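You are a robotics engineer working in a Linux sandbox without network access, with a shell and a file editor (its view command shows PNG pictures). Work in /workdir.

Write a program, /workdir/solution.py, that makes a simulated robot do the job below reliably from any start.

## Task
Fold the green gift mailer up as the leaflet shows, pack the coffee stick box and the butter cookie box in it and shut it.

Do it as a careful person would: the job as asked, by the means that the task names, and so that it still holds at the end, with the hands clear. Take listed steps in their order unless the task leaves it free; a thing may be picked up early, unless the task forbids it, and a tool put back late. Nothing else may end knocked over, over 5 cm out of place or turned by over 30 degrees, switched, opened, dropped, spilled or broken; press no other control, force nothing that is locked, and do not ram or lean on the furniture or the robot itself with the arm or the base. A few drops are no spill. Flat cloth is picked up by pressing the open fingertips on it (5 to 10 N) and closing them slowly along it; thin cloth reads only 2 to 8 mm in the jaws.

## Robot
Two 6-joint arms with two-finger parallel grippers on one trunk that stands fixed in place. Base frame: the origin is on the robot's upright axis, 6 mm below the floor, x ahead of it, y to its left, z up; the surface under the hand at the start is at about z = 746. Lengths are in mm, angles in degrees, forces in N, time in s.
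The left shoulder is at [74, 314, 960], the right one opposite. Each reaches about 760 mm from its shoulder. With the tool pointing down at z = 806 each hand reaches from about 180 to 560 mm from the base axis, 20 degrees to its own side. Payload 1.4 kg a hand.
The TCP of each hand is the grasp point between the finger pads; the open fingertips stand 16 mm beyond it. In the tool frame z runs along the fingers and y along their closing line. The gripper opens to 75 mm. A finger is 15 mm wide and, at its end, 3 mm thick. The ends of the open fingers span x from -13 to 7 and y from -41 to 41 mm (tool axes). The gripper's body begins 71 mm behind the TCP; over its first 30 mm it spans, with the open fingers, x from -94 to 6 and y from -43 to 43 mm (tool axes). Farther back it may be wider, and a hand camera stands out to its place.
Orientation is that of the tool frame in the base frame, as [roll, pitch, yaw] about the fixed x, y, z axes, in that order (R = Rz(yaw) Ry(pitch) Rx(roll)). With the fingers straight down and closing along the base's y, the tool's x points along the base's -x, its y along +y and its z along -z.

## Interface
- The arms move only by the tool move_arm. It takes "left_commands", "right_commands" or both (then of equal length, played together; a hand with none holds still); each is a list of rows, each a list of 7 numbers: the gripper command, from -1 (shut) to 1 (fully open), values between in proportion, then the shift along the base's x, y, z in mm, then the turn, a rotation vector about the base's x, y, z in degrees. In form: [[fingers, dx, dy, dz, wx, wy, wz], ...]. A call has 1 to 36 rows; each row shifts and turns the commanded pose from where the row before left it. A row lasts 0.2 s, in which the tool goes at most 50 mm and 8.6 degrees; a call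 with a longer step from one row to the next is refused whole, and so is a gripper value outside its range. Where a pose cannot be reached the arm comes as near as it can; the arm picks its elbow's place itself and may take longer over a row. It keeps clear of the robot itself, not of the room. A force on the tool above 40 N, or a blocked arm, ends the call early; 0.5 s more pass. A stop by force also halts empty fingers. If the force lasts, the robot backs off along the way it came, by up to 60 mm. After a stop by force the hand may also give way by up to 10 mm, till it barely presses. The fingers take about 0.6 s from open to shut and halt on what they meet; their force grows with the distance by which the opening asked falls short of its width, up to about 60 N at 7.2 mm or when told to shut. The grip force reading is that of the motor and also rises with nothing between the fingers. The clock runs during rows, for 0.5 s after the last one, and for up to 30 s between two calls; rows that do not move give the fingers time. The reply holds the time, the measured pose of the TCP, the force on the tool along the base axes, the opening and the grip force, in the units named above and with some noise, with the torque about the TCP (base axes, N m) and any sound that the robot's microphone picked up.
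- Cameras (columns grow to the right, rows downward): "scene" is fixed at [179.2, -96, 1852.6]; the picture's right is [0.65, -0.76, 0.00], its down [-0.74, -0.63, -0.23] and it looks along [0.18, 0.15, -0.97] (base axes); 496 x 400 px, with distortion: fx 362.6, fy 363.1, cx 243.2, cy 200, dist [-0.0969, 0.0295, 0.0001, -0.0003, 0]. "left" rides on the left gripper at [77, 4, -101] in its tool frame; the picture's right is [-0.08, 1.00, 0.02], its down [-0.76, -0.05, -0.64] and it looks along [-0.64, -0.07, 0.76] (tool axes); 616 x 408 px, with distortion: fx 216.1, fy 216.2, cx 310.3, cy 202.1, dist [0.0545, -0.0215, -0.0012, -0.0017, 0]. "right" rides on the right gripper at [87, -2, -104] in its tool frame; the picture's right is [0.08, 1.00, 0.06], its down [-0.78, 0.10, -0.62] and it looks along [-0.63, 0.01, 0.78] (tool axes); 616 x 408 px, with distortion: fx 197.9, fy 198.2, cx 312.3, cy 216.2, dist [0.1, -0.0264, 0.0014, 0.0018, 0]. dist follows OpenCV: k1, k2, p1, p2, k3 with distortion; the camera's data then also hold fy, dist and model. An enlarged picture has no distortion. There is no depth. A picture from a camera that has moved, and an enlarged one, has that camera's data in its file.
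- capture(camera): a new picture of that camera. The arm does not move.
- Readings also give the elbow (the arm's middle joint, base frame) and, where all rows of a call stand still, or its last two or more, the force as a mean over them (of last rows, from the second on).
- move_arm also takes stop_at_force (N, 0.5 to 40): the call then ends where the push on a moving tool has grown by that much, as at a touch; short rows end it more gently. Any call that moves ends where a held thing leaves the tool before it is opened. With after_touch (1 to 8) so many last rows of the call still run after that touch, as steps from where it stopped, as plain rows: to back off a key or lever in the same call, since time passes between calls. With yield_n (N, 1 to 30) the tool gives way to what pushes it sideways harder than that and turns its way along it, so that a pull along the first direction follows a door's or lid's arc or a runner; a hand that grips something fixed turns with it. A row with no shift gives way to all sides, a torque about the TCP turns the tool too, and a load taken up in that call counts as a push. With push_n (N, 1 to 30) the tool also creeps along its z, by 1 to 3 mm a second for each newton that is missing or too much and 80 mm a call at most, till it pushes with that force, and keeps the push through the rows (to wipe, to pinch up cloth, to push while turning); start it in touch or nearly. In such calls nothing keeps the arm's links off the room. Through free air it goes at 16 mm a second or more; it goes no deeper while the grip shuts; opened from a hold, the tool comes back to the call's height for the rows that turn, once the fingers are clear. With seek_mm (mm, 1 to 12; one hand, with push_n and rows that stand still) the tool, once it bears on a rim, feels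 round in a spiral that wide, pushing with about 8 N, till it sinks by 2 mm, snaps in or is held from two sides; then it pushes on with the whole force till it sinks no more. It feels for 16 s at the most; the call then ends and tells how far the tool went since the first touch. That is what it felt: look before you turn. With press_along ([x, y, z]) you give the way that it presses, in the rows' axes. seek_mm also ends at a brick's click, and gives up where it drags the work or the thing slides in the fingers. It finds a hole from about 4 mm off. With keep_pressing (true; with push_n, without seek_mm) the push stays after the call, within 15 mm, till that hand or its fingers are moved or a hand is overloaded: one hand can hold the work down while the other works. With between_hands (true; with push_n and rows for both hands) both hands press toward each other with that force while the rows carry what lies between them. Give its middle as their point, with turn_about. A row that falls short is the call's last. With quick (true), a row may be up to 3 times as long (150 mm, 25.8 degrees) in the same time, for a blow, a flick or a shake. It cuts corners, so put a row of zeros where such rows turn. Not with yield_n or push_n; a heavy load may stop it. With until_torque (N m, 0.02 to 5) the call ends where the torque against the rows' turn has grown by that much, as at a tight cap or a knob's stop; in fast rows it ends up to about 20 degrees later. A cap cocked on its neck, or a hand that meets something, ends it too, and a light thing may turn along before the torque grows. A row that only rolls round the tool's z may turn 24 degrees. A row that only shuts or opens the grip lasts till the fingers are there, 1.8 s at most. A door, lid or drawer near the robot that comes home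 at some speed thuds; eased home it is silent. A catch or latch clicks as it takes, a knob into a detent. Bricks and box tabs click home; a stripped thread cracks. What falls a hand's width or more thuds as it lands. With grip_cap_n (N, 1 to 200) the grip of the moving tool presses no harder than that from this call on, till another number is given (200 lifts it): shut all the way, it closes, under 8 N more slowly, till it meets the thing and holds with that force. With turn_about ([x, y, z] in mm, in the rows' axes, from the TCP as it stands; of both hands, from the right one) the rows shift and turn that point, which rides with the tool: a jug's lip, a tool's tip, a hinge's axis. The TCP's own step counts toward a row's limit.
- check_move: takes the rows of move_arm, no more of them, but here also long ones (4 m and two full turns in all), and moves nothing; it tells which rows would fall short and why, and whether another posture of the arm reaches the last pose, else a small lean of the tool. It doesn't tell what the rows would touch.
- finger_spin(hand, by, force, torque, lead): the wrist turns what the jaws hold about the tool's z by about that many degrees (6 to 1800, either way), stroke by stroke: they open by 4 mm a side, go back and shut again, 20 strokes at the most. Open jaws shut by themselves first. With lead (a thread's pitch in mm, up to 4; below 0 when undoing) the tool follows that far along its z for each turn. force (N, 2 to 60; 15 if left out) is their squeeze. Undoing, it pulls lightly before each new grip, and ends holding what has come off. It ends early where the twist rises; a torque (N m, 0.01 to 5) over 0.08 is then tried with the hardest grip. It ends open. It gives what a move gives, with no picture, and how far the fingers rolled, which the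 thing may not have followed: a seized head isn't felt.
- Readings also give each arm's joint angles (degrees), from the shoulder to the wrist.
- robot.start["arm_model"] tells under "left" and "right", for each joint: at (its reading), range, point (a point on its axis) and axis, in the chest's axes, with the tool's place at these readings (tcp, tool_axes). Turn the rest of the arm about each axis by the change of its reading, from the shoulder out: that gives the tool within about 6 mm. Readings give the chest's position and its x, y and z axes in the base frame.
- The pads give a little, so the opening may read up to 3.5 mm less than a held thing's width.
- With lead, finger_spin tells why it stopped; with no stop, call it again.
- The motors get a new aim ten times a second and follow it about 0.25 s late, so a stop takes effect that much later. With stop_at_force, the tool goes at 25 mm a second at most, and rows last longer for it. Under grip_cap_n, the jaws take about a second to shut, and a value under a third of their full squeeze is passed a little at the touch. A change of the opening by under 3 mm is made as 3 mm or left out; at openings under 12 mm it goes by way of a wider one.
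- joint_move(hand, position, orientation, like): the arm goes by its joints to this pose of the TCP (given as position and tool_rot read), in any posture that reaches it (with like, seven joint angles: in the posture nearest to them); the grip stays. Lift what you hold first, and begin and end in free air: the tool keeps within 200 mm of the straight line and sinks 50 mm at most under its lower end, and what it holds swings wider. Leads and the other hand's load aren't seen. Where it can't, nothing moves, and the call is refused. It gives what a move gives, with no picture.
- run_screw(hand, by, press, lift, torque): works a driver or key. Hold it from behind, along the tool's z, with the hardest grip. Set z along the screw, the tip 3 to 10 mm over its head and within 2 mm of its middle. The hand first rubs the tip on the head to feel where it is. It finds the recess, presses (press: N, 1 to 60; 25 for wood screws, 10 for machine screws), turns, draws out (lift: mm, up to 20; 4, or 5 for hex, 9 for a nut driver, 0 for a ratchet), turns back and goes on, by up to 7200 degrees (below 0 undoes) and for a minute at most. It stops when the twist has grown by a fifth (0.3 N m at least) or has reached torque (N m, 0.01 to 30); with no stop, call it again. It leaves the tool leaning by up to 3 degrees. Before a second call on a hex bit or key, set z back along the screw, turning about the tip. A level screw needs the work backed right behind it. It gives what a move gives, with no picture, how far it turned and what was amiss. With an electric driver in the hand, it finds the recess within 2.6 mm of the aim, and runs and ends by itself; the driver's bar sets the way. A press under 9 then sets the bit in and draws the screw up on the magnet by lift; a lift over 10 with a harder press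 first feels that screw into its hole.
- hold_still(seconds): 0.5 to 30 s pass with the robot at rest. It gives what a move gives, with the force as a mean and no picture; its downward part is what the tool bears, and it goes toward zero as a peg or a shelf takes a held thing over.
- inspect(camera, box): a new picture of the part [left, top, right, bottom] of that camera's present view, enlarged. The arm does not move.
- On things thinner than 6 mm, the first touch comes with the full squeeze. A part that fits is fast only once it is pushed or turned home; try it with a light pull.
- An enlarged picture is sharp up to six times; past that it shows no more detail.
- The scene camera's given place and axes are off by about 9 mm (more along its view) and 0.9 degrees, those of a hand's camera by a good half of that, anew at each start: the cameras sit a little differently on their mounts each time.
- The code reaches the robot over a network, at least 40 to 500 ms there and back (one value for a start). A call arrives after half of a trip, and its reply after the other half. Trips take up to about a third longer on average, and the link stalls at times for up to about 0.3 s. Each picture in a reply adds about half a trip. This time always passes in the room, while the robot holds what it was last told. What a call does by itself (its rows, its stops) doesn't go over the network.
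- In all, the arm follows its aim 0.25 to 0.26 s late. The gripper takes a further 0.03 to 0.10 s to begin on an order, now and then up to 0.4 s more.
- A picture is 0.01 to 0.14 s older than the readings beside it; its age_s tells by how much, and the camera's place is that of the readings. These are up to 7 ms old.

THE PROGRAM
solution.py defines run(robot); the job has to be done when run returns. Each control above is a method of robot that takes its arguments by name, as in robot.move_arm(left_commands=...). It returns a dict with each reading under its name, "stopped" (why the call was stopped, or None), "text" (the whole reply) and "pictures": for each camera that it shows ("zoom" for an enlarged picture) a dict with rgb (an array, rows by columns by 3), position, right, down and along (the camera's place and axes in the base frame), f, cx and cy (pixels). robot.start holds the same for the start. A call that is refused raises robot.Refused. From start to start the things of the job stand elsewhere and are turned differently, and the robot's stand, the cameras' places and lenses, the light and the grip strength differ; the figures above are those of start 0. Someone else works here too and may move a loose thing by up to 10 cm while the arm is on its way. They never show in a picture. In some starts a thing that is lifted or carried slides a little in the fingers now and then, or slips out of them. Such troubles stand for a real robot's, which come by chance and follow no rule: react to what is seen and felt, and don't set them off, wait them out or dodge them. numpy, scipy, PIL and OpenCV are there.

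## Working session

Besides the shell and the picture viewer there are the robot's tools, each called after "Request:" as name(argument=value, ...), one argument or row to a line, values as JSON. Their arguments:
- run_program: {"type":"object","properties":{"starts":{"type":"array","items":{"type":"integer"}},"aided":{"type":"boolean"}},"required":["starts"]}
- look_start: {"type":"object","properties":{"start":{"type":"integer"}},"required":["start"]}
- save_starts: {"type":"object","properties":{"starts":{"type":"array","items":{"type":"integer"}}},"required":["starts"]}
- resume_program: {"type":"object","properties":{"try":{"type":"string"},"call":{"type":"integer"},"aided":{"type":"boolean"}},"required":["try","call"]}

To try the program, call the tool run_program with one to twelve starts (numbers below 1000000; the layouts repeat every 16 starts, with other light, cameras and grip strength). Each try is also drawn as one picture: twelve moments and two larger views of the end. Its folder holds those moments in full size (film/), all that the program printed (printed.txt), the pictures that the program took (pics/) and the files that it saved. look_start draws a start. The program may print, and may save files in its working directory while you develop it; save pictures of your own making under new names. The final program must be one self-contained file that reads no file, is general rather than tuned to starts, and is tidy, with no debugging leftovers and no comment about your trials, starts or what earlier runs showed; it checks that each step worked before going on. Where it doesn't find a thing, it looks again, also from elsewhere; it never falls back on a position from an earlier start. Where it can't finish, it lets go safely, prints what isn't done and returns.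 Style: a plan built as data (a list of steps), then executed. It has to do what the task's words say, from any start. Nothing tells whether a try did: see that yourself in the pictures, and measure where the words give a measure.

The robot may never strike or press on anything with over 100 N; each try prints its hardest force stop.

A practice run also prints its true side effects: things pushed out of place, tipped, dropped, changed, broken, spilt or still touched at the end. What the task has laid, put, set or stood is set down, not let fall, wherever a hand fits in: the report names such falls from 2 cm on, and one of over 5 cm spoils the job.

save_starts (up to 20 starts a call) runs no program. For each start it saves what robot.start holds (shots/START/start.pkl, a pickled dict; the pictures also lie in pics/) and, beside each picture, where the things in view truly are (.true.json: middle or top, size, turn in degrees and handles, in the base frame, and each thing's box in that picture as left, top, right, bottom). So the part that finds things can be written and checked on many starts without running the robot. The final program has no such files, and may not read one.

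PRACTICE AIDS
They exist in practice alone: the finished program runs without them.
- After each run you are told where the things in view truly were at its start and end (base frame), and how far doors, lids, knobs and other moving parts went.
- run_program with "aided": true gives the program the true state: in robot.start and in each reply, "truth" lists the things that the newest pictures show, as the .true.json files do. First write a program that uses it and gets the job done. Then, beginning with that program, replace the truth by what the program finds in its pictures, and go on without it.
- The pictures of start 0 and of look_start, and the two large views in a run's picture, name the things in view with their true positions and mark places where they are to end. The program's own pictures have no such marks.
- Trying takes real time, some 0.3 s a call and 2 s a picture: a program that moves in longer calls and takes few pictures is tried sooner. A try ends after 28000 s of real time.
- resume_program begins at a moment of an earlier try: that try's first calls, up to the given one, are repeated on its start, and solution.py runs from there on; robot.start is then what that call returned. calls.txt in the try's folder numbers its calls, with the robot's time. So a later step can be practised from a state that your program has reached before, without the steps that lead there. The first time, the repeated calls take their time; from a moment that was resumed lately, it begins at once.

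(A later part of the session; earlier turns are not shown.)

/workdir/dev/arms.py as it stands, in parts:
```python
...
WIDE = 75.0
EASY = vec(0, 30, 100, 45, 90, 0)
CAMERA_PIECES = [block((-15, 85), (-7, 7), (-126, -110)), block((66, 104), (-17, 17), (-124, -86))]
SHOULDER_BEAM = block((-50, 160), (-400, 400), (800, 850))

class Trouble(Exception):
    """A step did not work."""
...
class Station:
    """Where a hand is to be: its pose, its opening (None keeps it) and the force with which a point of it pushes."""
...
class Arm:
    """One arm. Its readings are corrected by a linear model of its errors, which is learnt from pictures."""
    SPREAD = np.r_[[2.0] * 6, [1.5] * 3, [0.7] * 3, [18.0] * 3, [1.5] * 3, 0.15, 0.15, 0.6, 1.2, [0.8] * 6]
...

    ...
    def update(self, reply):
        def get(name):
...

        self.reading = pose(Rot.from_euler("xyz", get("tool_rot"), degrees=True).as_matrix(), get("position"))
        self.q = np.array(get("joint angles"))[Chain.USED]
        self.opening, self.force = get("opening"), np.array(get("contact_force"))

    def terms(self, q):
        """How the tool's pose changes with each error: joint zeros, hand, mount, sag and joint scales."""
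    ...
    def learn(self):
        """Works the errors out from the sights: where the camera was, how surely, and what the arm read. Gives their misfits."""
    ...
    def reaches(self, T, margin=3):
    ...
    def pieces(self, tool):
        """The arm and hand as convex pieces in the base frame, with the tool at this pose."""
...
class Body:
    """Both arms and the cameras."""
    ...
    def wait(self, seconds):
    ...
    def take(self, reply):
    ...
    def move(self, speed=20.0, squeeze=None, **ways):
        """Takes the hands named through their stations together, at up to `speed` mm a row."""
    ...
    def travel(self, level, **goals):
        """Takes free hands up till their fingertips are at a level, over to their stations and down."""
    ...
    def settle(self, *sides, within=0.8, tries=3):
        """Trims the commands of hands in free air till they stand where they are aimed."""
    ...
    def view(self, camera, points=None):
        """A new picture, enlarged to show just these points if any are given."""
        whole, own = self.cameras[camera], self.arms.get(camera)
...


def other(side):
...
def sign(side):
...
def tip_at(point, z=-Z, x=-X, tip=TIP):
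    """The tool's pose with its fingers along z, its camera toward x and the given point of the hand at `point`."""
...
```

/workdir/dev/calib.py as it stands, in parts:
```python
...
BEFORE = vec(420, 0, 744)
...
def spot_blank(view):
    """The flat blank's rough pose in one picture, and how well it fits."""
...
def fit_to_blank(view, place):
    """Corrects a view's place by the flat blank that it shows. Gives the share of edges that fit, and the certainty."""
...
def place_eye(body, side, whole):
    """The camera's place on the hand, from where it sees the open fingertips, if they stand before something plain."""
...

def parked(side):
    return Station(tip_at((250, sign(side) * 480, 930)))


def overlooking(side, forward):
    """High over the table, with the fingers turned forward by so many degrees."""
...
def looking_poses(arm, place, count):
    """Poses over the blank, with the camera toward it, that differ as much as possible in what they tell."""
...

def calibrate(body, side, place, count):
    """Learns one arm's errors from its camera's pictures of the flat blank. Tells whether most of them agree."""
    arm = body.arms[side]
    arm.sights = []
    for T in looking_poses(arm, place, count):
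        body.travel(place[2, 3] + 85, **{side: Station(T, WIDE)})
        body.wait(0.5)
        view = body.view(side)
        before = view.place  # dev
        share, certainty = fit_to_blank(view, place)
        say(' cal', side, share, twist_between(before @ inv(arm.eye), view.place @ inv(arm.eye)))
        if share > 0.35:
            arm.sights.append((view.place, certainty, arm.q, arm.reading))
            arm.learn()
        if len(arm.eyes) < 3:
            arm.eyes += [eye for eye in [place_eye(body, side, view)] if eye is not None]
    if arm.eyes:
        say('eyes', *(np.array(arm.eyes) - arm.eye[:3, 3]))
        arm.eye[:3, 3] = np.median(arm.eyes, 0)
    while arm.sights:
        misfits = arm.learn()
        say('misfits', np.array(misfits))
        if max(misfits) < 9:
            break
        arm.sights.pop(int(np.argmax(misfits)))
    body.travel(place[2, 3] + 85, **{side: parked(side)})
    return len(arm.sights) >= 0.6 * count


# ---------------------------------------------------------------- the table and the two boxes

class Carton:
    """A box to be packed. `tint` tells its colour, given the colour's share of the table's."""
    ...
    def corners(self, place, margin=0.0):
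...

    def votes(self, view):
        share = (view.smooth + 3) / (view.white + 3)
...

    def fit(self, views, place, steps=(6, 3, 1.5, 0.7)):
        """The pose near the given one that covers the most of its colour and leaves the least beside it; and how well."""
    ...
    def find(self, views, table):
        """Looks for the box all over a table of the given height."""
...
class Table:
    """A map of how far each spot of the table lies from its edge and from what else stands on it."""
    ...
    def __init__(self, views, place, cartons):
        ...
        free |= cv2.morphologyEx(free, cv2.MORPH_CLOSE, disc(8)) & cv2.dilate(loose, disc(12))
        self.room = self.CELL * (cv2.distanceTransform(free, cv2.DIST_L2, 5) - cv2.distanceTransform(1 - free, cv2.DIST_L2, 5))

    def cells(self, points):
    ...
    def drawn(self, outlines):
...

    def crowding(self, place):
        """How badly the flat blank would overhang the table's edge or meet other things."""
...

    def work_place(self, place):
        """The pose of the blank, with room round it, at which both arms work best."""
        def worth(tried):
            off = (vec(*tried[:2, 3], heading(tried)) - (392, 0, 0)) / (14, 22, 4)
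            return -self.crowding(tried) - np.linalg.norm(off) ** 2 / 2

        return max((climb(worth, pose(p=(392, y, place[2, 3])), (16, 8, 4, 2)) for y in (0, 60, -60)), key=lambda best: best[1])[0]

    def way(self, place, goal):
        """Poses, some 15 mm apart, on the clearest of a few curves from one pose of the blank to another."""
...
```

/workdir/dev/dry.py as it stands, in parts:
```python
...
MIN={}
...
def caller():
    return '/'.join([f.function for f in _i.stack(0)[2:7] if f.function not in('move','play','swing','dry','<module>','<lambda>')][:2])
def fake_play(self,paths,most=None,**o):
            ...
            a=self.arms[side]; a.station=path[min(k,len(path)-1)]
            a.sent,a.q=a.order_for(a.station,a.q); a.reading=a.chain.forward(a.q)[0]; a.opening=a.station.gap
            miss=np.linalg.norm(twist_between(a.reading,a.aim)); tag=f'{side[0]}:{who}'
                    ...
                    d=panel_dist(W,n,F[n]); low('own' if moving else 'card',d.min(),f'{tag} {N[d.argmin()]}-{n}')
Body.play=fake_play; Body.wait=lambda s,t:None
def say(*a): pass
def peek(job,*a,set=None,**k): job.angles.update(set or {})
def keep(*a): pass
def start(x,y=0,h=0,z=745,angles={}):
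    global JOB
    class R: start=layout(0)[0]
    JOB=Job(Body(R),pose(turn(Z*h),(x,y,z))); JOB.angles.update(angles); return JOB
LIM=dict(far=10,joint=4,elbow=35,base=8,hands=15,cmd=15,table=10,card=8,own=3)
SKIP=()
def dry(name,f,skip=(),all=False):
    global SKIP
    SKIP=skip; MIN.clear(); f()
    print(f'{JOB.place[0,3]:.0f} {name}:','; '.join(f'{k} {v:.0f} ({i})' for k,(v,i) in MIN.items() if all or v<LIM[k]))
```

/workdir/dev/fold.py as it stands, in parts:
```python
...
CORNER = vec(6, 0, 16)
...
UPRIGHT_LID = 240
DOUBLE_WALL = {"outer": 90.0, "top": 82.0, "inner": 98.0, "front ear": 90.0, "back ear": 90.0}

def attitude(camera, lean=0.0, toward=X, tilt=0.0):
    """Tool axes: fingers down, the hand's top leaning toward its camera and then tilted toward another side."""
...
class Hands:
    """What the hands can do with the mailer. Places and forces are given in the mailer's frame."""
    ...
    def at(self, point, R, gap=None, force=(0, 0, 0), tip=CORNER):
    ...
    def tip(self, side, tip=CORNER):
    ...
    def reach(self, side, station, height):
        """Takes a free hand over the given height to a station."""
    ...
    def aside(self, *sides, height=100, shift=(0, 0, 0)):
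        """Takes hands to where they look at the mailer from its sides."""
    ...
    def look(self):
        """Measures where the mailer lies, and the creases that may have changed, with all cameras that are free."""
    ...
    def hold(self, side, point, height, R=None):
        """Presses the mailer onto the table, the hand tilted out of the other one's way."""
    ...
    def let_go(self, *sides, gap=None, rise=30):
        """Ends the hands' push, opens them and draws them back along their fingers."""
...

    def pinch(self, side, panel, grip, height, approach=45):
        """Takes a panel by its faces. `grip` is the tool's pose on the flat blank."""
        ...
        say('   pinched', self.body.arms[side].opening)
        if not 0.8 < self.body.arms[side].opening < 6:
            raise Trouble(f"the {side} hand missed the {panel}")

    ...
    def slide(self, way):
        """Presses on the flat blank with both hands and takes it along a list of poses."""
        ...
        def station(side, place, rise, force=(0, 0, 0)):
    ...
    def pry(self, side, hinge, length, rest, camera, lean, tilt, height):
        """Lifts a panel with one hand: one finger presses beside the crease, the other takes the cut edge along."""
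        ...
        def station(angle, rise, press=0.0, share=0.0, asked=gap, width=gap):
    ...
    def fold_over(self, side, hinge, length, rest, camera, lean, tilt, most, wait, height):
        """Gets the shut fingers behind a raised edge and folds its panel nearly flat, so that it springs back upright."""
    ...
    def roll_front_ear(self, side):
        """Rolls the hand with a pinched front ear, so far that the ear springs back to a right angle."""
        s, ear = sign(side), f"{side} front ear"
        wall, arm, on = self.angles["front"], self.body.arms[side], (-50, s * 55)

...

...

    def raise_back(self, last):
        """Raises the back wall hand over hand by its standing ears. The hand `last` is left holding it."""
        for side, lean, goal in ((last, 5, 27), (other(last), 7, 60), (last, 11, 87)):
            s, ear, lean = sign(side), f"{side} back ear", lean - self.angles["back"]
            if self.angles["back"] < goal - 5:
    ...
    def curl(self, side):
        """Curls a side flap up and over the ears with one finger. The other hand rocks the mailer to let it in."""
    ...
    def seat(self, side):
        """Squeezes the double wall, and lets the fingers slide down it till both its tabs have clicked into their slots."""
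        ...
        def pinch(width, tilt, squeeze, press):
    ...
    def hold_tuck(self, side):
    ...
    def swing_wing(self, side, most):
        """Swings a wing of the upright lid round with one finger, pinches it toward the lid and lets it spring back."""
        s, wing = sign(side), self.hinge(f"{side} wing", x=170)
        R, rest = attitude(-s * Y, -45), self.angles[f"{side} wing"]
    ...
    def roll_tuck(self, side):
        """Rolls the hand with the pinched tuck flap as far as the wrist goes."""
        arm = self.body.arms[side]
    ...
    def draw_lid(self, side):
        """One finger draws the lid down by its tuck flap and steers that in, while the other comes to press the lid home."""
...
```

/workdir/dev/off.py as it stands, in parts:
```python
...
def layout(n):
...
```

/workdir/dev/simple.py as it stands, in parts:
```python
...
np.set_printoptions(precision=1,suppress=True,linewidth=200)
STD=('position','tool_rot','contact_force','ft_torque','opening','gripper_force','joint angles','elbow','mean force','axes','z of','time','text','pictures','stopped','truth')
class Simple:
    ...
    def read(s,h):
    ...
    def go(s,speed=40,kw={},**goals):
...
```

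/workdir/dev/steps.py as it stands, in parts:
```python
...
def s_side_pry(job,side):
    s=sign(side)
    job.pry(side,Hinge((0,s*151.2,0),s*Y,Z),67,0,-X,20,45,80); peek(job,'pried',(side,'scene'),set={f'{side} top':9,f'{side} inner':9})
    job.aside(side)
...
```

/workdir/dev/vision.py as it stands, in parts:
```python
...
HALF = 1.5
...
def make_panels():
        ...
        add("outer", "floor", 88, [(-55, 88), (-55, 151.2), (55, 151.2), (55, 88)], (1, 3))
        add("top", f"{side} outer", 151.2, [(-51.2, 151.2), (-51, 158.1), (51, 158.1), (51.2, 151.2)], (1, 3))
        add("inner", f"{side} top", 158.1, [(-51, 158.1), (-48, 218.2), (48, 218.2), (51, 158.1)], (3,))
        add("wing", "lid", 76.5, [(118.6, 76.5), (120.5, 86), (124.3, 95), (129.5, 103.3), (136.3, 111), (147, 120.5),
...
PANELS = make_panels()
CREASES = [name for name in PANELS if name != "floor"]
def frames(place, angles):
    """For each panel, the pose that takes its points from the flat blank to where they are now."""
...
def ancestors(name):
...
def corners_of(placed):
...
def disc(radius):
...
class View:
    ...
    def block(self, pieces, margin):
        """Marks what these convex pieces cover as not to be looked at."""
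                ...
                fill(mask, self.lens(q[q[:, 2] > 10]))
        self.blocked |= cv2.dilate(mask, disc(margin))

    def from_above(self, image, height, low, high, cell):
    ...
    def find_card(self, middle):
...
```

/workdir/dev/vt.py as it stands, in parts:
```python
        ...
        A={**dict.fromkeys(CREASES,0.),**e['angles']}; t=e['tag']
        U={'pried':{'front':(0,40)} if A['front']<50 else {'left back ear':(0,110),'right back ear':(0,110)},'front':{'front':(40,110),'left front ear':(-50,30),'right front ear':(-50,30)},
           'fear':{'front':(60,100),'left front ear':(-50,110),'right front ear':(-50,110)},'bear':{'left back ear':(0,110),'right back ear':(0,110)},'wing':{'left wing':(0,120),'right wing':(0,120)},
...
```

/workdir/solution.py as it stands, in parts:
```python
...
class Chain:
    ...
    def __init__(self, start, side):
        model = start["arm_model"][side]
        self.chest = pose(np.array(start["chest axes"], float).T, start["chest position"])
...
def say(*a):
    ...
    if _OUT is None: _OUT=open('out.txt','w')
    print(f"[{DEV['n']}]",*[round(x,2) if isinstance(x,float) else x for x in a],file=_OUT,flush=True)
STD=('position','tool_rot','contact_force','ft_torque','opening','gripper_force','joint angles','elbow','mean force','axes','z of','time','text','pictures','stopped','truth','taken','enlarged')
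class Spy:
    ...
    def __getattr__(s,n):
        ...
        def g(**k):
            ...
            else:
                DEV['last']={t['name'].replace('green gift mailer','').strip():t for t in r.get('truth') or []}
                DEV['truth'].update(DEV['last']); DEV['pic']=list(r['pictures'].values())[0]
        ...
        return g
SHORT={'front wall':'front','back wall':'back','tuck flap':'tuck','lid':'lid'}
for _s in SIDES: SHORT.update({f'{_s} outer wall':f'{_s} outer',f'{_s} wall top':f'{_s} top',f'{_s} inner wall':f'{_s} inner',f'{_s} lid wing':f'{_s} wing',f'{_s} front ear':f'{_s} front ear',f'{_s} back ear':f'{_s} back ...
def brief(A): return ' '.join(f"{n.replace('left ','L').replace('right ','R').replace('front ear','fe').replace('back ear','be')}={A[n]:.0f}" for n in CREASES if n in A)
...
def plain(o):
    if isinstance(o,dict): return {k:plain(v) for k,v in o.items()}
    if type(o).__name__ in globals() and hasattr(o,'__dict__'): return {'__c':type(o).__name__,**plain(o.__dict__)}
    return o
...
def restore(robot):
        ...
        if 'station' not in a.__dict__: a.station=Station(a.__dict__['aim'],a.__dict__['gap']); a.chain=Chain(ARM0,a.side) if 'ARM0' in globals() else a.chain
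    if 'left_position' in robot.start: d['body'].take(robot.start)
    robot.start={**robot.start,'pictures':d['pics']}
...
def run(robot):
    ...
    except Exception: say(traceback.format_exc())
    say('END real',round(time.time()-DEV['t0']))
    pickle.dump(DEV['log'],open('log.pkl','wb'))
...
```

View /workdir/pics/m.png

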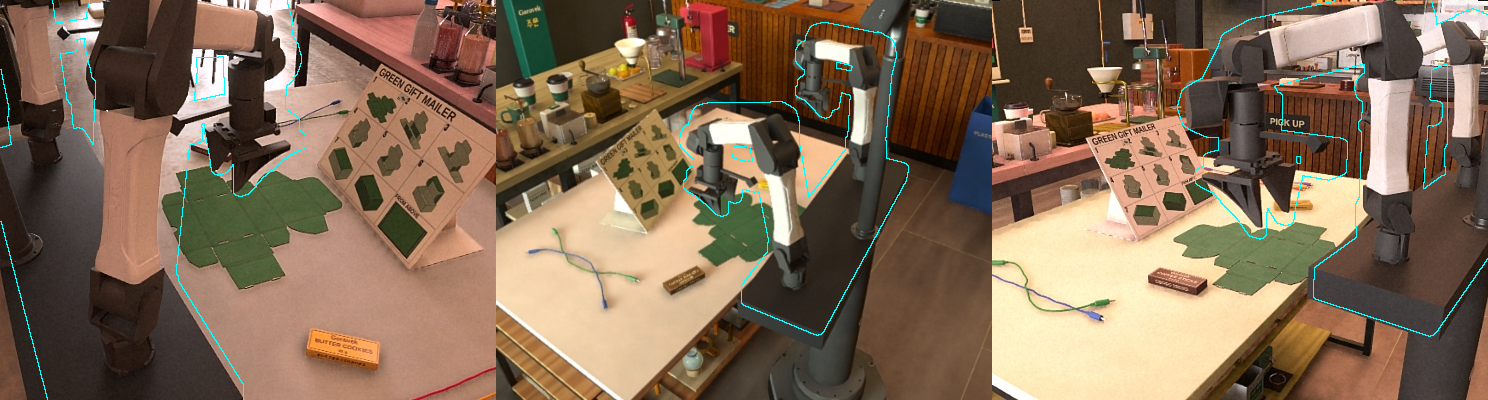

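```bash
cd /workdir && python3 - <<'E'
p='dev/arms.py'; s=open(p).read()
s=s.replace("(800, 850))","(780, 850))"); open(p,'w').write(s)
p='dev/vision.py'; s=open(p).read()
s=s.replace("self.blocked |= cv2.dilate(mask, disc(margin))","self.blocked = self.blocked | cv2.dilate(mask, disc(margin))"); open(p,'w').write(s)
p='dev/calib.py'; s=open(p).read()
s=s.replace('''def parked(side):
    return Station(tip_at((250, sign(side) * 480, 930)))
''','''def parked(body, side):
    """The resting place at which an arm hides the least of the work from the scene camera."""
    def shown(T):
        view = copy.copy(body.cameras["scene"])
        view.block(body.arms[side].pieces(T), 5)
        return view.from_above(view.blocked, BEFORE[2], BEFORE - 200, BEFORE + 250, 10)[1].mean() - T[0, 3] / 3000

    return Station(max((tip_at((x, sign(side) * 480, 930)) for x in (250, 400)), key=shown))
''')
a=s.index('def calibrate('); b=s.index('# ---------------------------------------------------------------- the table')
s=s[:a]+'''def calibrate(body, side, place, count):
    """Learns one arm's errors from its camera's pictures of the flat blank. Tells whether most of them agree."""
    arm = body.arms[side]
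    arm.sights = []
    for T in looking_poses(arm, place, count):
        body.travel(place[2, 3] + 85, **{side: Station(T, WIDE)})
        body.wait(0.5)
        view = body.view(side)
        expected = view.place
        share, certainty = fit_to_blank(view, place)
        say(' cal', side, share, twist_between(expected @ inv(arm.eye), view.place @ inv(arm.eye)))
        if share > 0.35 and (not arm.sights or np.linalg.norm(twist_between(expected, view.place)) < 30):
            arm.sights.append((view.place, certainty, arm.q, arm.reading))
            arm.learn()
        if len(arm.eyes) < 3:
            arm.eyes += [eye for eye in [place_eye(body, side, view)] if eye is not None]
    if arm.eyes:
        say('eyes', *(np.array(arm.eyes) - arm.eye[:3, 3]))
        arm.eye[:3, 3] = np.median(arm.eyes, 0)
    while arm.sights:
        misfits = arm.learn()
        say('misfits', np.array(misfits))
        if max(misfits) < 9:
            break
        arm.sights.pop(int(np.argmax(misfits)))
    return len(arm.sights) >= 0.6 * count


'''+s[b:]
s=s.replace('''    def work_place(self, place):
        """The pose of the blank, with room round it, at which both arms work best."""
        def worth(tried):
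            off = (vec(*tried[:2, 3], heading(tried)) - (392, 0, 0)) / (14, 22, 4)
            return -self.crowding(tried) - np.linalg.norm(off) ** 2 / 2

        return max((climb(worth, pose(p=(392, y, place[2, 3])), (16, 8, 4, 2)) for y in (0, 60, -60)), key=lambda best: best[1])[0]
''','''    def work_place(self, wanted):
        """The pose of the blank, as square and as near to the wanted place as the room round it allows."""
        def worth(tried):
            off = vec(*(tried[:3, 3] - wanted)[:2], heading(tried)) / (14, 22, 4)
            return -self.crowding(tried) - off @ off / 2

        return max((climb(worth, pose(p=wanted + y * Y), (16, 8, 4, 2)) for y in (0, 60, -60)), key=lambda best: best[1])[0]
''')
s=s.replace('''        self.room = self.CELL * (cv2.distanceTransform(free, cv2.DIST_L2, 5) - cv2.distanceTransform(1 - free, cv2.DIST_L2, 5))
''','''        self.room = self.distances(free)

    def distances(self, free):
        return self.CELL * (cv2.distanceTransform(free, cv2.DIST_L2, 5) - cv2.distanceTransform(1 - free, cv2.DIST_L2, 5))
''')
s+='''
    def apart_from(self, way, things):
        """A map of the distance from the blank on its way, from where the hands will work on it and from some things."""
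        swept = [apply(T, panel.outline) for T in way for panel in PANELS.values()]
        return self.distances(1 - self.drawn(swept + [apply(way[-1], block((-70, 40), (-270, 270), (0,)))] + things))
'''
s=s.replace('''    def votes(self, view):''','''    def rim(self, place):
        return apply(place, block(np.linspace(-1, 1, 7), (-1, 1), (0,)) * self.size / 2)

    def grips(self):
        """Poses of the tool, in the box's frame, that take it across its width; the best come first."""
        return [pose(R, (6 - self.size[2] / 2) * Z - R @ CORNER) for lean in (10, 20, 0, 30, 40) for way in (1, -1)
                for R in [attitude(way * X, lean)]]

    def votes(self, view):''')
open(p,'w').write(s)
E
cat > dev/plan.py <<'E'


# ---------------------------------------------------------------- the job

class Job(Hands):
    """The steps of the job. Each makes one attempt and tells whether its goal is reached."""

    def __init__(self, robot):
        super().__init__(robot)
        self.cartons = {"coffee": Carton("coffee stick box", (125, 46, 19), brown),
                        "cookie": Carton("butter cookie box", (115, 44, 19), yellow)}
        self.table = self.goal = self.load = None

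    def overviews(self):
        """Names the cameras as they come to overlook the table: the scene's, and then those of the raised hands."""
        self.body.travel(self.clear_height(), **{side: parked(self.body, side) for side in SIDES})
        yield "scene"
        for forward in (-15, 22):
            self.body.travel(self.clear_height(), **{side: overlooking(side, forward) for side in SIDES})
            self.body.wait(0.5)
            yield from SIDES

    def clear_height(self):
        return self.place[2, 3] + 170

    def find_blank(self):
        """Finds the flat blank, and corrects by it the place of the camera that shows it."""
        for camera in self.overviews():
            place, _ = spot_blank(self.body.view(camera))
            view = self.body.view(camera, corners_of(frames(place, {}))).find_card(place[:3, 3])
            sighting = Sighting([view], place, self.angles)
            sighting.measure({})
            place = sighting.place if np.linalg.norm(twist_between(self.place, sighting.place) * (1, 1, 1, 3, 3, 3)) > 3 else self.place
            share, _ = fit_to_blank(view, place)
            say('blank', camera, share, sighting.place[:3, 3], heading(sighting.place))
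            if share > 0.5:
                self.place, self.body.cameras[camera].place = place, view.place
                anchor(self)  # dev
                return True
        return False

    def learn_arm(self, side, count):
        """Calibrates an arm on the blank, which must lie still meanwhile."""
        place = self.place
        agreed = calibrate(self.body, side, place, count)
        if agreed and count > 8:
            self.feel_height(side)
        return self.find_blank() and agreed and self.place is place

    def feel_height(self, side):
        """Touches the blank, to learn how far from its camera the fingertips truly are."""
        arm, s = self.body.arms[side], sign(side)
        for point, R in (((0, s * 30), attitude(-X, 15)), ((0, s * 60), attitude(s * Y, 15))):
            self.reach(side, self.at((*point, 12), R, 0), 60)
            self.move(side, [self.at((*point, -2), R)], 5)
            for force in (2, 4, 8, 12, 4):
                self.move(side, [self.at((*point, -2), R, force=-force * Z)], 5)
                say('  touch', side, force, self.tip(side) - (*point, HALF), arm.force)
            view = self.body.view(side).find_card(self.place[:3, 3])
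            share, _ = fit_camera(view, frames(self.place, {}), [4, 4, 4, 1.5, 1.5, 1.5], (12, 8, 5, 3, 3))
            say('TOUCH', side, share, 'arm', self.tip(side) - (*point, HALF), 'cam', apply(inv(self.place) @ view.place @ inv(arm.eye), CORNER) - (*point, HALF))
            self.let_go(side)

    def survey(self):
        """Finds the boxes and the free part of the table, and chooses where to fold."""
        views = [self.body.view(camera).find_card(self.place[:3, 3]) for camera in self.overviews()]
        for view in views[1:]:
            fit_camera(view, frames(self.place, {}), [5, 5, 5, 1.5, 1.5, 1.5], (12, 8, 5, 3, 3))
        record(self, 'survey', views)  # dev
        if not all(carton.find(views, self.place[2, 3] - HALF) for carton in self.cartons.values()):
            return False
        self.table = Table(views, self.place, self.cartons.values())
        drift = np.mean([arm.terms(EASY)[:2] @ arm.errors for arm in self.body.arms.values()], 0)
        self.goal = self.table.work_place(vec(*(drift + (392, 0)), self.place[2, 3]))
        say('goal', self.goal[:2, 3] - drift, heading(self.goal), 'drift', drift, 'crowding', self.table.crowding(self.goal))
        return True

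    def hand_for(self, carton):
        return SIDES[int(apply(inv(self.goal), carton.place[:3, 3])[1] < 0)]

    def choose_grip(self, carton, places):
        """A grip with which the hand reaches the box and the first possible of some places for it; and that place."""
        arm = self.body.arms[self.hand_for(carton)]

        def possible(T):
            return all(arm.reaches(pose(p=Z * z) @ T, 6) and apply(T, CAMERA_PIECES[1])[:, 0].min() > 180 for z in (0, 80))

        grips = [grip for grip in carton.grips() if possible(carton.place @ grip)]
        for choice in places:
            for grip, place in ((grip, place) for grip in grips for place in choice if possible(place @ grip)):
                return grip, place
        raise Trouble(f"the {carton.name} is out of reach")

    def see_carton(self, side, carton, place):
        """The pose of a box near the given one, as the hand's camera shows it."""
        view = self.body.view(side).find_card(place[:3, 3])
        record(self, 'carton', [view], carton.name, place)  # dev
        place, score = carton.fit([view], place)
        judge_box(self, carton, place, score)  # dev
        if score < 0.4:
            carton.place = None
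            raise Trouble(f"the {carton.name} is not where it was")
        return place

    def find_carton(self, carton):
        if carton.place is None and not any(
                carton.find([self.body.view(camera).find_card(self.place[:3, 3])], self.place[2, 3] - HALF)
                for camera in self.overviews()):
            raise Trouble(f"the {carton.name} is not to be seen")

    def pick_up(self, carton, grip):
        """Looks at a box from close by, and lifts it a little. Gives the grip that the hand then has."""
        side = self.hand_for(carton)
        for _ in range(3):
            before = carton.place
            self.reach(side, Station(pose(p=45 * Z) @ before @ grip, WIDE), 100)
            carton.place = self.see_carton(side, carton, before)
            if np.linalg.norm(twist_between(before, carton.place)) < 10:
                break
        self.move(side, [Station(pose(p=25 * Z) @ carton.place @ grip), Station(carton.place @ grip)])
        self.body.settle(side, within=1.5)
        self.move(side, [Station(carton.place @ grip, 0)] * 3, squeeze=12)
        self.body.wait(0.5)
        self.load = (side, carton, carton.place @ grip)
        self.check_load()
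        self.move(side, [Station(pose(p=15 * Z) @ carton.place @ grip)], 8)
        self.check_load()

    def check_load(self):
        side, carton, _ = self.load
        say('  load', self.body.arms[side].opening)
        if abs(self.body.arms[side].opening + 1 - carton.size[1]) > 5:
            carton.place = self.load = None
            raise Trouble(f"the {carton.name} is not in the hand")

    def set_down(self, T, height):
        """Takes the box in the hand over a height to this pose of the tool, and lets it go there."""
        side, carton, _ = self.load
        self.reach(side, Station(pose(p=6 * Z) @ T), height)
        self.check_load()
        self.move(side, [Station(T, None, -2 * Z)], 4)
        self.load = None
        self.move(side, [Station(T, carton.size[1] + 10), Station(T), Station(pose(p=25 * Z) @ T)])

    def clear_way(self, name):
        """Puts a box aside if it lies where the blank or the hands will go."""
        carton = self.cartons[name]
        self.find_carton(carton)
        others = [c.corners(c.place) for c in self.cartons.values() if c is not carton and c.place is not None]
        apart = self.table.apart_from(self.table.way(self.place, self.goal), others)
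        if not self.table.lack(carton.rim(carton.place), 15, apart):
            return True

        def cost(place):
            lack = self.table.lack(carton.rim(place), 35, apart) + self.table.lack(carton.rim(place), 25)
            return 20 * lack + np.linalg.norm(place[:2, 3] - (390, np.sign(place[1, 3]) * 330))

        s = sign(self.hand_for(carton))
        spots = sorted((pose(turn(Z * yaw), (x, s * y, carton.place[2, 3])) for x in range(270, 521, 25)
                        for y in range(230, 531, 20) for yaw in range(0, 180, 30)), key=cost)
        grip, spot = self.choose_grip(carton, [(T, T @ pose(turn(Z * 180))) for T in spots[:40]])
        say('aside', name, spot[:2, 3], heading(spot), cost(spot))
        self.pick_up(carton, grip)
        self.set_down(spot @ grip, 25)
        carton.place = self.see_carton(self.hand_for(carton), carton, spot)
        return True

    def place_blank(self):
        """Slides the blank to where both arms work well."""
        def there():
            off = twist_between(self.place, self.goal)
            say('  off', off[[0, 1, 5]])
            return np.linalg.norm(off[:2] / (8, 14)) < 1 and abs(off[5]) < 3

        if self.find_blank() and not there():
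            self.slide(self.table.way(self.place, self.goal))
            return self.find_blank() and there()
        return there()

    def fold_front(self):
        """Pries the front wall up till a finger gets behind it, and then folds it."""
        hinge, rest = self.hinge("front", y=-28), self.angles["front"]
        if rest < 17:
            self.unsure = {"front": (0, 54)}
            self.pry("right", hinge, 62.6, rest, -Y, 25, 35, 45)
        elif rest < 70:
            self.unsure = {"front": (0, 120), "left front ear": (-60, 12), "right front ear": (-60, 12)}
            self.hold("left", (28, -20), 40)
            self.fold_over("right", hinge, 62.6, rest, -Y, 35, 10, 7, 1, 60)
        self.look()
        return self.angles["front"] >= 70

    def fold_front_ear(self, side):
        ear = f"{side} front ear"
        if self.angles[ear] < 75:
            self.unsure = {"front": (self.angles["front"] - 15, self.angles["front"] + 15), ear: (self.angles[ear] - 12, 120)}
            self.roll_front_ear(side)
            self.look()
        return self.angles[ear] >= 75

    def fold_back_ear(self, side):
        s, ear = sign(side), f"{side} back ear"
        hinge, rest = self.hinge(ear, x=76), self.angles[ear]
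        if rest < 12:
            self.unsure = {ear: (0, 54)}
            self.pry(side, hinge, 49.3, rest, -X, 15, 42, 80)
        elif rest < 75:
            self.unsure = {ear: (0, 126)}
            self.hold(other(side), (40, -25 * s), 80, attitude(-s * Y, 30))
            self.fold_over(side, hinge, 49.3, rest, -X, 12, 20, 3.5, 3, 80)
        self.look()
        return self.angles[ear] >= 75

    def fold_side(self, side):
        """Raises a side wall, rolls it over the ears and locks it, while the other hand holds the mailer."""
        holder = other(side)
        if self.angles[f"{holder} outer"] < 80:
            self.raise_back(holder)
        elif holder not in self.pinched:
            R = attitude(-X, 21)
            self.pinch(holder, "floor", pose(R, vec(-10, sign(holder) * 84.6, 24) - R @ CORNER), 100, 55, 10)
        self.unsure = {"back": (30, 96), f"{side} outer": (0, 96), f"{side} top": (0, 84), f"{side} inner": (0, 102)}
        self.curl(side)
        locked = self.seat(side)
        self.let_go(holder, gap=30, rise=60)
        if locked:
            self.unsure = {"lid": (-9, 15)}
        self.look()
        return locked

    def pack(self, name):
        """Lays a box into the middle of the tray, on top of what is there. It goes in tilted, to keep the wrist off the lid."""
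        carton = self.cartons[name]
        self.find_carton(carton)
        side, level = self.hand_for(carton), HALF + sum(c.size[2] for c in self.cartons.values() if c.packed)
        middle = vec(9, 0, level + carton.size[2] / 2)
        grip, bed = self.choose_grip(carton, [[self.place @ pose(turn(Y * -14) @ turn(Z * yaw), middle + 5 * Z) for yaw in (90, -90)]])

        def above(y):
            return Station(pose(p=self.place[:3, :3] @ (-16, sign(side) * y, 78 - level)) @ bed @ grip)

        self.aside(other(side))
        self.pick_up(carton, grip)
        self.body.travel(self.place[2, 3] + 30, **{side: above(185)})
        self.check_load()
        self.move(side, [above(0)], 30)
        self.set_down(bed @ grip, 83)
        self.move(side, [above(0)])
        carton.place = self.see_carton(side, carton, self.place @ pose(turn(Z * 90), middle))
        self.move(side, [above(230)], 30)
        self.unsure = {"lid": (-9, 15)}
        self.look()
        carton.packed = True
        return True

    def fold_wing(self, side):
        """Folds a wing of the lid to a right angle, while the other hand holds the lid by its tuck flap."""
        wing, rest = f"{side} wing", self.angles[f"{side} wing"]
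        if rest < 84:
            if side in self.pinched:
                self.let_go(side, gap=30, rise=55)
                self.aside(side, height=UPRIGHT_LID)
            self.unsure = {"lid": (-9, 15), "tuck": (-12, 12), wing: (0, 120)}
            if other(side) not in self.pinched:
                self.hold_tuck(other(side))
            self.swing_wing(side, 169 if rest < 60 else 175)
            self.look()
        return self.angles[wing] >= 84

    def fold_tuck(self):
        if self.angles["tuck"] < 32:
            self.unsure = {"lid": (-9, 21), "tuck": (0, 66)}
            if "left" not in self.pinched:
                self.hold_tuck("left")
            if "right" not in self.holding:
                self.hold("right", (-10, -85, 65.3), 90)
            self.roll_tuck("left")
            self.aside("left", height=UPRIGHT_LID)
            self.look()
        return self.angles["tuck"] >= 32

    def shut(self):
        if "right" not in self.holding:
            self.hold("right", (-10, -85, 65.3), 90)
        self.unsure = {"lid": (0, 93), "tuck": (30, 120)}
        self.draw_lid("left")
        self.aside("left")
        self.let_go("right")
        self.look()
        return self.angles["lid"] > 78

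    def withdraw(self):
        """Sets down what is carried, lets go of the mailer and takes the hands away."""
        if self.load:
            self.set_down(self.load[2], 90)
        for side in SIDES:
            if side in self.holding or side in self.pinched or self.tip(side)[2] < 100:
                self.let_go(side, gap=max(self.body.arms[side].opening + 8, 30 * (side in self.pinched)), rise=50)
        next(self.overviews())
        return True

    def recover(self):
        self.withdraw()
        if self.unsure:
            self.look()


Step = namedtuple("Step", "name action arguments tries")
PLAN = [
    Step("find the blank", Job.find_blank, (), 2),
    *[Step(f"get to know the {side} arm", Job.learn_arm, (side, 5), 3) for side in SIDES],
    Step("survey the table", Job.survey, (), 3),
    *[Step(f"get the {name} box out of the way", Job.clear_way, (name,), 4) for name in ("coffee", "cookie")],
    Step("slide the blank before the robot", Job.place_blank, (), 5),
    *[Step(f"calibrate the {side} arm", Job.learn_arm, (side, 11), 3) for side in SIDES],
    Step("fold the front wall up", Job.fold_front, (), 8),
    *[Step(f"fold the {side} front ear in", Job.fold_front_ear, (side,), 5) for side in SIDES],
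    *[Step(f"fold the {side} back ear in", Job.fold_back_ear, (side,), 7) for side in SIDES],
    *[Step(f"raise and lock the {side} side wall", Job.fold_side, (side,), 3) for side in SIDES],
    *[Step(f"pack the {name} box", Job.pack, (name,), 5) for name in ("coffee", "cookie")],
    *[Step(f"fold the lid's {side} wing", Job.fold_wing, (side,), 4) for side in SIDES],
    Step("fold the tuck flap", Job.fold_tuck, (), 3),
    Step("shut the lid", Job.shut, (), 3),
    Step("take the hands away", Job.withdraw, (), 3),
]


def attempt(job, action, *arguments):
    """True if the action reached its goal, False if not yet, and None if it ran into trouble."""
    try:
        return action(job, *arguments)
    except (Trouble, job.body.robot.Refused) as trouble:
        print(f"Trouble: {trouble}")
        troubled(job, trouble)  # dev
        return None


def execute(job, steps):
    for k, step in enumerate(steps):
        for _ in range(step.tries):
            keep(job, step)  # dev
            done = attempt(job, step.action, *step.arguments)
            if done:
                break
            if done is None:
                attempt(job, Job.recover)
        else:
            attempt(job, Job.withdraw)
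            print("Not done:", "; ".join(left.name for left in steps[k:]))
            return
    print("The mailer is folded, packed and shut.")


def run(robot):
    execute(Job(robot), PLAN)
E
echo "base vision arms calib fold plan" > dev/ORDER
python3 - <<'E'
p='/workdir/dev/fold.py'; s=open(p).read()
s=s.replace("def pinch(self, side, panel, grip, height, approach=45):","def pinch(self, side, panel, grip, height, approach=45, thickness=2 * HALF):")
s=s.replace("if not 0.8 < self.body.arms[side].opening < 6:","if not 0.27 * thickness < self.body.arms[side].opening < thickness + 3:")
open(p,'w').write(s)
E
cat > dev/devtools.py <<'E'


import pickle, time, base64, zlib, traceback
np.set_printoptions(precision=1,suppress=True,linewidth=200)
_OUT=None; DEV={'truth':{},'n':0,'log':[],'t0':time.time(),'troubles':0,'step':None,'try':0,'pics':{}}
STOP_AT=None; MAX_TROUBLE=2; MAX_TRY={}
def say(*a):
    global _OUT
    if _OUT is None: _OUT=open('out.txt','w')
    print(f"[{DEV['n']}]",*[round(float(x),2) if isinstance(x,(float,np.floating)) else x for x in a],file=_OUT,flush=True)
STD=('position','tool_rot','contact_force','ft_torque','opening','gripper_force','joint angles','elbow','mean force','axes','z of','time','text','pictures','stopped','truth','taken','enlarged')
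class Stop(Exception): pass
class Spy:
    def __init__(s,robot): s._r=robot; s.start=robot.start; s.Refused=robot.Refused
    def __getattr__(s,n):
        f=getattr(s._r,n)
        def g(**k):
            r=f(**k); DEV['n']+=1
            if n not in('inspect','capture'):
                ex={k:v for k,v in r.items() if not k.endswith(STD)}
                if r['stopped'] or ex: say('NOTE',r['stopped'],ex)
                DEV['fresh']=False
            else:
                if not DEV.get('fresh'): DEV['truth']={}
                DEV['fresh']=True
                DEV['truth'].update({t['name'].replace('green gift mailer','').strip():t for t in r.get('truth') or []})
            return r
        return g
SHORT={'front wall':'front','back wall':'back','tuck flap':'tuck','lid':'lid'}
for _s in SIDES: SHORT.update({f'{_s} outer wall':f'{_s} outer',f'{_s} wall top':f'{_s} top',f'{_s} inner wall':f'{_s} inner',f'{_s} lid wing':f'{_s} wing',f'{_s} front ear':f'{_s} front ear',f'{_s} back ear':f'{_s} back ear'})
def nick(n): return n.replace('left ','L').replace('right ','R').replace('front ear','fe').replace('back ear','be')
def brief(A): return ' '.join(f"{nick(n)}={A[n]:.0f}" for n in CREASES if n in A)
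def true_angles(T): return {SHORT[n]:t['now'] for n,t in T.items() if n in SHORT}
def true_place(T):
    m=T['']; P=pose(turn(Z*(m['yaw']+90)),m['centre'])
    A,B=[vec(0,0),vec(4,0)*0],[m['centre'][:2]]*2
    pl=frames(np.eye(4),true_angles(T))
    for n,t in T.items():
        if n in SHORT and all(a in true_angles(T) for a in ancestors(SHORT[n])) and ('outer' in n or n in('front wall','back wall') or 'top' in n or 'inner' in n):
            A.append(apply(pl[SHORT[n]],PANELS[SHORT[n]].pivot)[:2]); B.append(t['pivot'][:2])
    A,B=np.array(A),np.array(B)
    if len(A)>3:
        a,b=A-A.mean(0),B-B.mean(0); h=math.degrees(math.atan2((a[:,0]*b[:,1]-a[:,1]*b[:,0]).sum(),(a*b).sum()))
        R=turn(Z*h); P=pose(R,(*(B.mean(0)-R[:2,:2]@A.mean(0)),m['centre'][2]))
    return P
def anchor(job):
    if '' in DEV['truth']: job.corr=job.place@inv(true_place(DEV['truth']))
def packview(v): return dict(png=cv2.imencode('.png',v.rgb)[1],blocked=np.packbits(v.blocked),white=v.white,**{k:getattr(v,k) for k in('size','f','centre','dist','widest','place')})
def unpackview(d):
    v=object.__new__(View); v.__dict__.update(d); v.rgb=cv2.imdecode(d['png'],1); v.smooth=cv2.GaussianBlur(v.rgb.astype(np.float32),(0,0),0.7)
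    v.blocked=np.unpackbits(d['blocked'])[:v.rgb.shape[0]*v.rgb.shape[1]].reshape(v.rgb.shape[:2]); return v
def record(job,tag,views,*more):
    DEV['log'].append(dict(tag=tag,n=DEV['n'],views=[packview(v) for v in views],truth=dict(DEV['truth']),place=job.place,angles=dict(job.angles),unsure=dict(job.unsure),corr=getattr(job,'corr',None),more=more))
def judge(job,sighting,share):
    vs=[copy.copy(v) for v in sighting.views]
    for v,g in zip(vs,sighting.given): v.place=g
    record(job,'look',vs,sighting.place,dict(sighting.angles),share); T=DEV['truth']; A=true_angles(T)
    err=twist_between(job.corr@true_place(T),sighting.place)[[0,1,2,5]] if '' in T and hasattr(job,'corr') else None
    say('LOOK',share,'moved',twist_between(job.place,sighting.place)[[0,1,5]],'err',err,*([f"tilt {T['']['tilt']}"] if T.get('',{}).get('tilt') else []),
        *[f"{nick(n)} {a:.0f}/{A.get(n,np.nan):.0f}"+('' if n in job.unsure else '!') for n,a in sighting.angles.items() if n in job.unsure or abs(A.get(n,a)-a)>5])
def judge_box(job,c,place,score):
    t=DEV['truth'].get(c.name); err=None
    if t and hasattr(job,'corr'):
        P=job.corr@pose(turn(Z*t['yaw']),t['centre']); err=np.r_[apply(inv(P),place[:3,3]),(heading(place)-heading(P)+90)%180-90]
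    say('BOX',c.name[:6],score,apply(inv(job.place),place[:3,3]),'err',err,t and t.get('tilt'))
def peek(job,tag,*cams):
    vs=[job.body.view(c,corners_of(frames(job.place,{})) if c=='scene' else None) for c in (*cams,'scene')]
    record(job,tag,vs); T=DEV['truth']
    moved=twist_between(job.place,job.corr@true_place(T))[[0,1,2,5]] if '' in T and hasattr(job,'corr') else None
    say('PEEK',tag,'moved',moved,'tilt',T.get('',{}).get('tilt'),brief({n:a for n,a in true_angles(T).items() if abs(a-job.angles[n])>3}))
def troubled(job,trouble):
    say('TROUBLE',trouble); peek(job,'trouble',*SIDES); DEV['troubles']+=1
    if DEV['troubles']>MAX_TROUBLE: raise Stop()
def plain(o):
    if isinstance(o,dict): return {k:plain(v) for k,v in o.items()}
    if isinstance(o,(list,tuple)): return type(o)(plain(v) for v in o)
    if isinstance(o,Spy): return None
    if callable(o) and hasattr(o,'__name__'): return {'__f':o.__name__}
    if isinstance(o,View): return {'__c':'View',**{k:v for k,v in o.__dict__.items() if k not in('rgb','smooth','card','votes')}}
    if isinstance(o,Table): return {'__c':'Table','shape':o.shape,'free':(o.room>0).astype(np.uint8)}
    if type(o).__name__ in globals() and hasattr(o,'__dict__'): return {'__c':type(o).__name__,**plain(o.__dict__)}
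    return o
def unplain(o):
    if isinstance(o,(list,tuple)): return type(o)(unplain(v) for v in o)
    if isinstance(o,dict):
        if '__f' in o: return globals()[o['__f']]
        d={k:unplain(v) for k,v in o.items() if k!='__c'}
        if '__c' in o:
            x=object.__new__(globals()[o['__c']]); x.__dict__.update(d)
            if o['__c']=='Table': x.room=x.distances(x.free)
            return x
        return d
    return o
def keep(job,step):
    k=PLAN.index(step); DEV['try']=DEV['try']+1 if DEV['step']==k else 1; DEV['step']=k
    job.body.wait(0.5); r=job.body.reply
    open(f"ck_{DEV['n']}.pkl",'wb').write(zlib.compress(pickle.dumps(dict(job=plain(job),step=step.name,n=DEV['n'],key=(r['time'],*r['left_position'],*r['right_position'])))))
    say('STEP',k,step.name,'try',DEV['try'],'time',r['time'],'real',round(time.time()-DEV['t0']))
    if (STOP_AT and STOP_AT in step.name) or any(w in step.name and DEV['try']>m for w,m in MAX_TRY.items()): raise Stop()
def restore(robot):
    r=robot.start; key=np.array((r['time'],*r['left_position'],*r['right_position']))
    d=min((pickle.loads(zlib.decompress(base64.b64decode(c))) for c in CKS),key=lambda d:np.abs((np.array(d['key'])-key)*(.1,1,1,1,1,1,1)).sum())
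    job=unplain(d['job']); job.body.robot=robot; job.body.take(r); DEV['n']=d['n']; say('RESUMED',np.array(d['key'])-key)
    return job,[s.name for s in PLAN].index(d['step'])
def patch(job): pass
def run(robot):
    robot=Spy(robot)
    try:
        job,k=(Job(robot),0) if 'arm_model' in robot.start and robot.start['time']==0 else restore(robot)
        patch(job); execute(job,PLAN[k:])
    except Stop: say('STOPPED')
    except Exception: say(traceback.format_exc())
    say('END real',round(time.time()-DEV['t0']))
    pickle.dump(DEV['log'],open('log.pkl','wb'))
E
cat > mk.sh <<'E'
#!/bin/bash
# mk.sh 'extra python' [checkpoint.pkl ...]
cd /workdir
X="$1"; shift
{ for f in $(cat dev/ORDER); do cat dev/$f.py; done; cat dev/devtools.py; echo "CKS=["; for c in "$@"; do echo "'$(base64 -w0 $c)',"; done; echo "]"; echo -e "$X"; } > solution.py
python3 -m py_compile solution.py
E
mkdir -p bak/old && mv dev/e[0-9].py dev/steps.py dev/simple.py dev/dbg.py dev/ov.py bak/old/; ./mk.sh ''; which pyflakes pylint flake8; python3 -c "import pyflakes" 
```

```text
which: no pyflakes in (/usr/local/sbin:/usr/local/bin:/usr/sbin:/usr/bin:/sbin:/bin)
which: no pylint in (/usr/local/sbin:/usr/local/bin:/usr/sbin:/usr/bin:/sbin:/bin)
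which: no flake8 in (/usr/local/sbin:/usr/local/bin:/usr/sbin:/usr/bin:/sbin:/bin)
Traceback (most recent call last):
  File "<string>", line 1, in <module>
    import pyflakes
ModuleNotFoundError: No module named 'pyflakes'
```

```bash
cd /workdir && python3 - <<'E'
p='dev/dry.py'; s=open(p).read()
a=s.index('Body.play=fake_play')
s=s[:a]+'''Body.play=fake_play; Body.wait=lambda s,t:None
def say(*a): pass
peek=keep=record=anchor=judge=judge_box=say
def fake_look(self):
    free=[s for s in SIDES if s not in self.holding and s not in self.pinched]
    if free: self.aside(*free)
    self.angles.update(NEXT); self.unsure={}
Hands.look=fake_look; Job.see_carton=lambda s,side,c,p:p; Job.check_load=lambda s:None
def tolerant(f):
    def g(self,*a,**k):
        try: return f(self,*a,**k)
        except Trouble as e:
            if 'missed' not in str(e): raise
    return g
Hands.pinch=tolerant(Hands.pinch)
_seat=Hands.seat
def seat(self,side):
    global FLOOR
    FLOOR=9; _seat(self,side); FLOOR=0; return True
Hands.seat=seat; FLOOR=0
def start(x,y=0,h=0,z=745):
    global JOB
    class R: start=layout(0)[0]
    JOB=Job(R); JOB.place=JOB.goal=pose(turn(Z*h),(x,y,z))
    for c,s in zip(JOB.cartons.values(),(1,-1)): c.place=pose(turn(Z*20),(390,y+s*340,z+8))
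    return JOB
LIM=dict(far=10,joint=3,elbow=25,base=3,hands=12,cmd=10,table=10,card=3,own=-1)
SKIP=()
def dry(name,f,*a,skip=(),all=False,**nxt):
    global SKIP,NEXT
    NEXT={k.replace('_',' '):v for k,v in nxt.items()}; SKIP=(*skip,*NEXT); MIN.clear()
    try: f(*a)
    except Trouble as e: print('TROUBLE',e)
    out='; '.join(f'{k} {v:.0f} ({i})' for k,(v,i) in MIN.items() if all or v<LIM[k])
    if out: print(f'  {name}:',out)
def whole(*p):
    j=start(*p); print(p)
    dry('pry',j.fold_front,front=20); dry('front',j.fold_front,front=88,left_front_ear=-34,right_front_ear=-34)
    for s in SIDES:
        for a in (40,89): dry('fe',j.fold_front_ear,s,**{s+'_front_ear':a})
    for s in SIDES:
        for a in (15,98): dry('be',j.fold_back_ear,s,**{s+'_back_ear':a})
    for s in SIDES: dry('side',j.fold_side,s,skip=[f'{t} {n}' for t in SIDES for n in('outer','back ear','front ear')])
    for n in j.cartons: dry('pack',j.pack,n)
    for s in SIDES: dry('wing',j.fold_wing,s,skip=('lid',),**{s+'_wing':91})
    dry('tuck',j.fold_tuck,tuck=42,skip=('right outer','right front ear','right back ear')); dry('shut',j.shut,lid=90,tuck=88,skip=('right outer','right front ear','right back ear')); dry('end',j.withdraw)
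if __name__=='__main__':
    for a in sys.argv[1:]: whole(*eval(a))
'''
s=s.replace("a.opening=a.station.gap","a.opening=max(a.station.gap,FLOOR)").replace("'swing','dry'","'travel','g','push','whole','dry'")
open(p,'w').write(s)
E
(time python3 dev/dry.py 392,0,0 350,60,0) > /tmp/d1.txt 2>&1 & python3 dev/dry.py 440,20,0 412,0,0 > /tmp/d2.txt 2>&1; wait; cat /tmp/d1.txt /tmp/d2.txt
```

```text
(392, 0, 0)
  fe: card 1 (l:bend/roll_front_ear fing-front)
  fe: card 0 (l:bend/roll_front_ear fing-front)
  fe: card 1 (r:bend/roll_front_ear fing-front)
  fe: card 0 (r:bend/roll_front_ear fing-front)
  be: joint -11 (l:pry/fold_back_ear j3); elbow 23 (l:pry/fold_back_ear)
  be: joint -10 (r:pry/fold_back_ear j3); elbow 24 (r:pry/fold_back_ear)
  side: card 0 (r:pinch/raise_back fing-lid)
  side: card 0 (l:curl/fold_side rail-lid)
  pack: card 0 (r:aside/pack rail-lid)
(350, 60, 0)
  pry: base 2 (r:pry/fold_front)
  front: base -4 (r:reach/fold_over)
  fe: card 1 (l:bend/roll_front_ear fing-front)
  fe: card 0 (l:bend/roll_front_ear fing-front)
  fe: card 0 (r:bend/roll_front_ear fing-front)
  fe: card 0 (r:bend/roll_front_ear fing-front)
  be: joint -38 (r:aside/fake_look j3); elbow 14 (r:aside/fake_look)
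  side: base 1 (l:pinch/seat); card 0 (r:pinch/raise_back fing-lid)
  side: card 0 (l:curl/fold_side rail-lid)
  pack: card 0 (r:aside/pack rail-lid)
  wing: joint -7 (r:swing_wing/fold_wing j5)

real	2m16.483s
user	2m15.908s
sys	0m0.112s
(440, 20, 0)
  fe: card 1 (l:bend/roll_front_ear fing-front)
  fe: card 0 (l:bend/roll_front_ear fing-front)
  fe: card 1 (r:bend/roll_front_ear fing-front)
  fe: card 0 (r:bend/roll_front_ear fing-front)
  be: joint -17 (l:aside/fake_look j3); elbow 7 (l:aside/fake_look); card 0 (l:pry/fold_back_ear cam-front)
  be: joint -32 (r:pry/fold_back_ear j3); elbow 9 (r:pry/fold_back_ear); card 0 (r:pry/fold_back_ear cam-front)
TROUBLE the right hand cannot reach its place
TROUBLE the left hand cannot reach its place
  pack: card 0 (l:set_down/pack fing-front)
TROUBLE the right hand cannot reach its place
TROUBLE the left hand cannot reach its place
TROUBLE the left hand cannot reach its place
TROUBLE the left hand cannot reach its place
(412, 0, 0)
  fe: card 1 (l:bend/roll_front_ear fing-front)
  fe: card 0 (l:bend/roll_front_ear fing-front)
  fe: card 1 (r:bend/roll_front_ear fing-front)
  fe: card 0 (r:bend/roll_front_ear fing-front)
  be: joint -10 (l:aside/fake_look j3); elbow 15 (l:aside/fake_look); card 1 (l:pry/fold_back_ear cam-front)
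  be: joint -10 (r:aside/fake_look j3); elbow 15 (r:aside/fake_look); card 1 (r:pry/fold_back_ear cam-front)
TROUBLE the right hand cannot reach its place
TROUBLE the left hand cannot reach its place
  pack: card 0 (l:set_down/pack fing-front)
TROUBLE the right hand cannot reach its place
TROUBLE the left hand cannot reach its place
TROUBLE the left hand cannot reach its place
TROUBLE the left hand cannot reach its place
```

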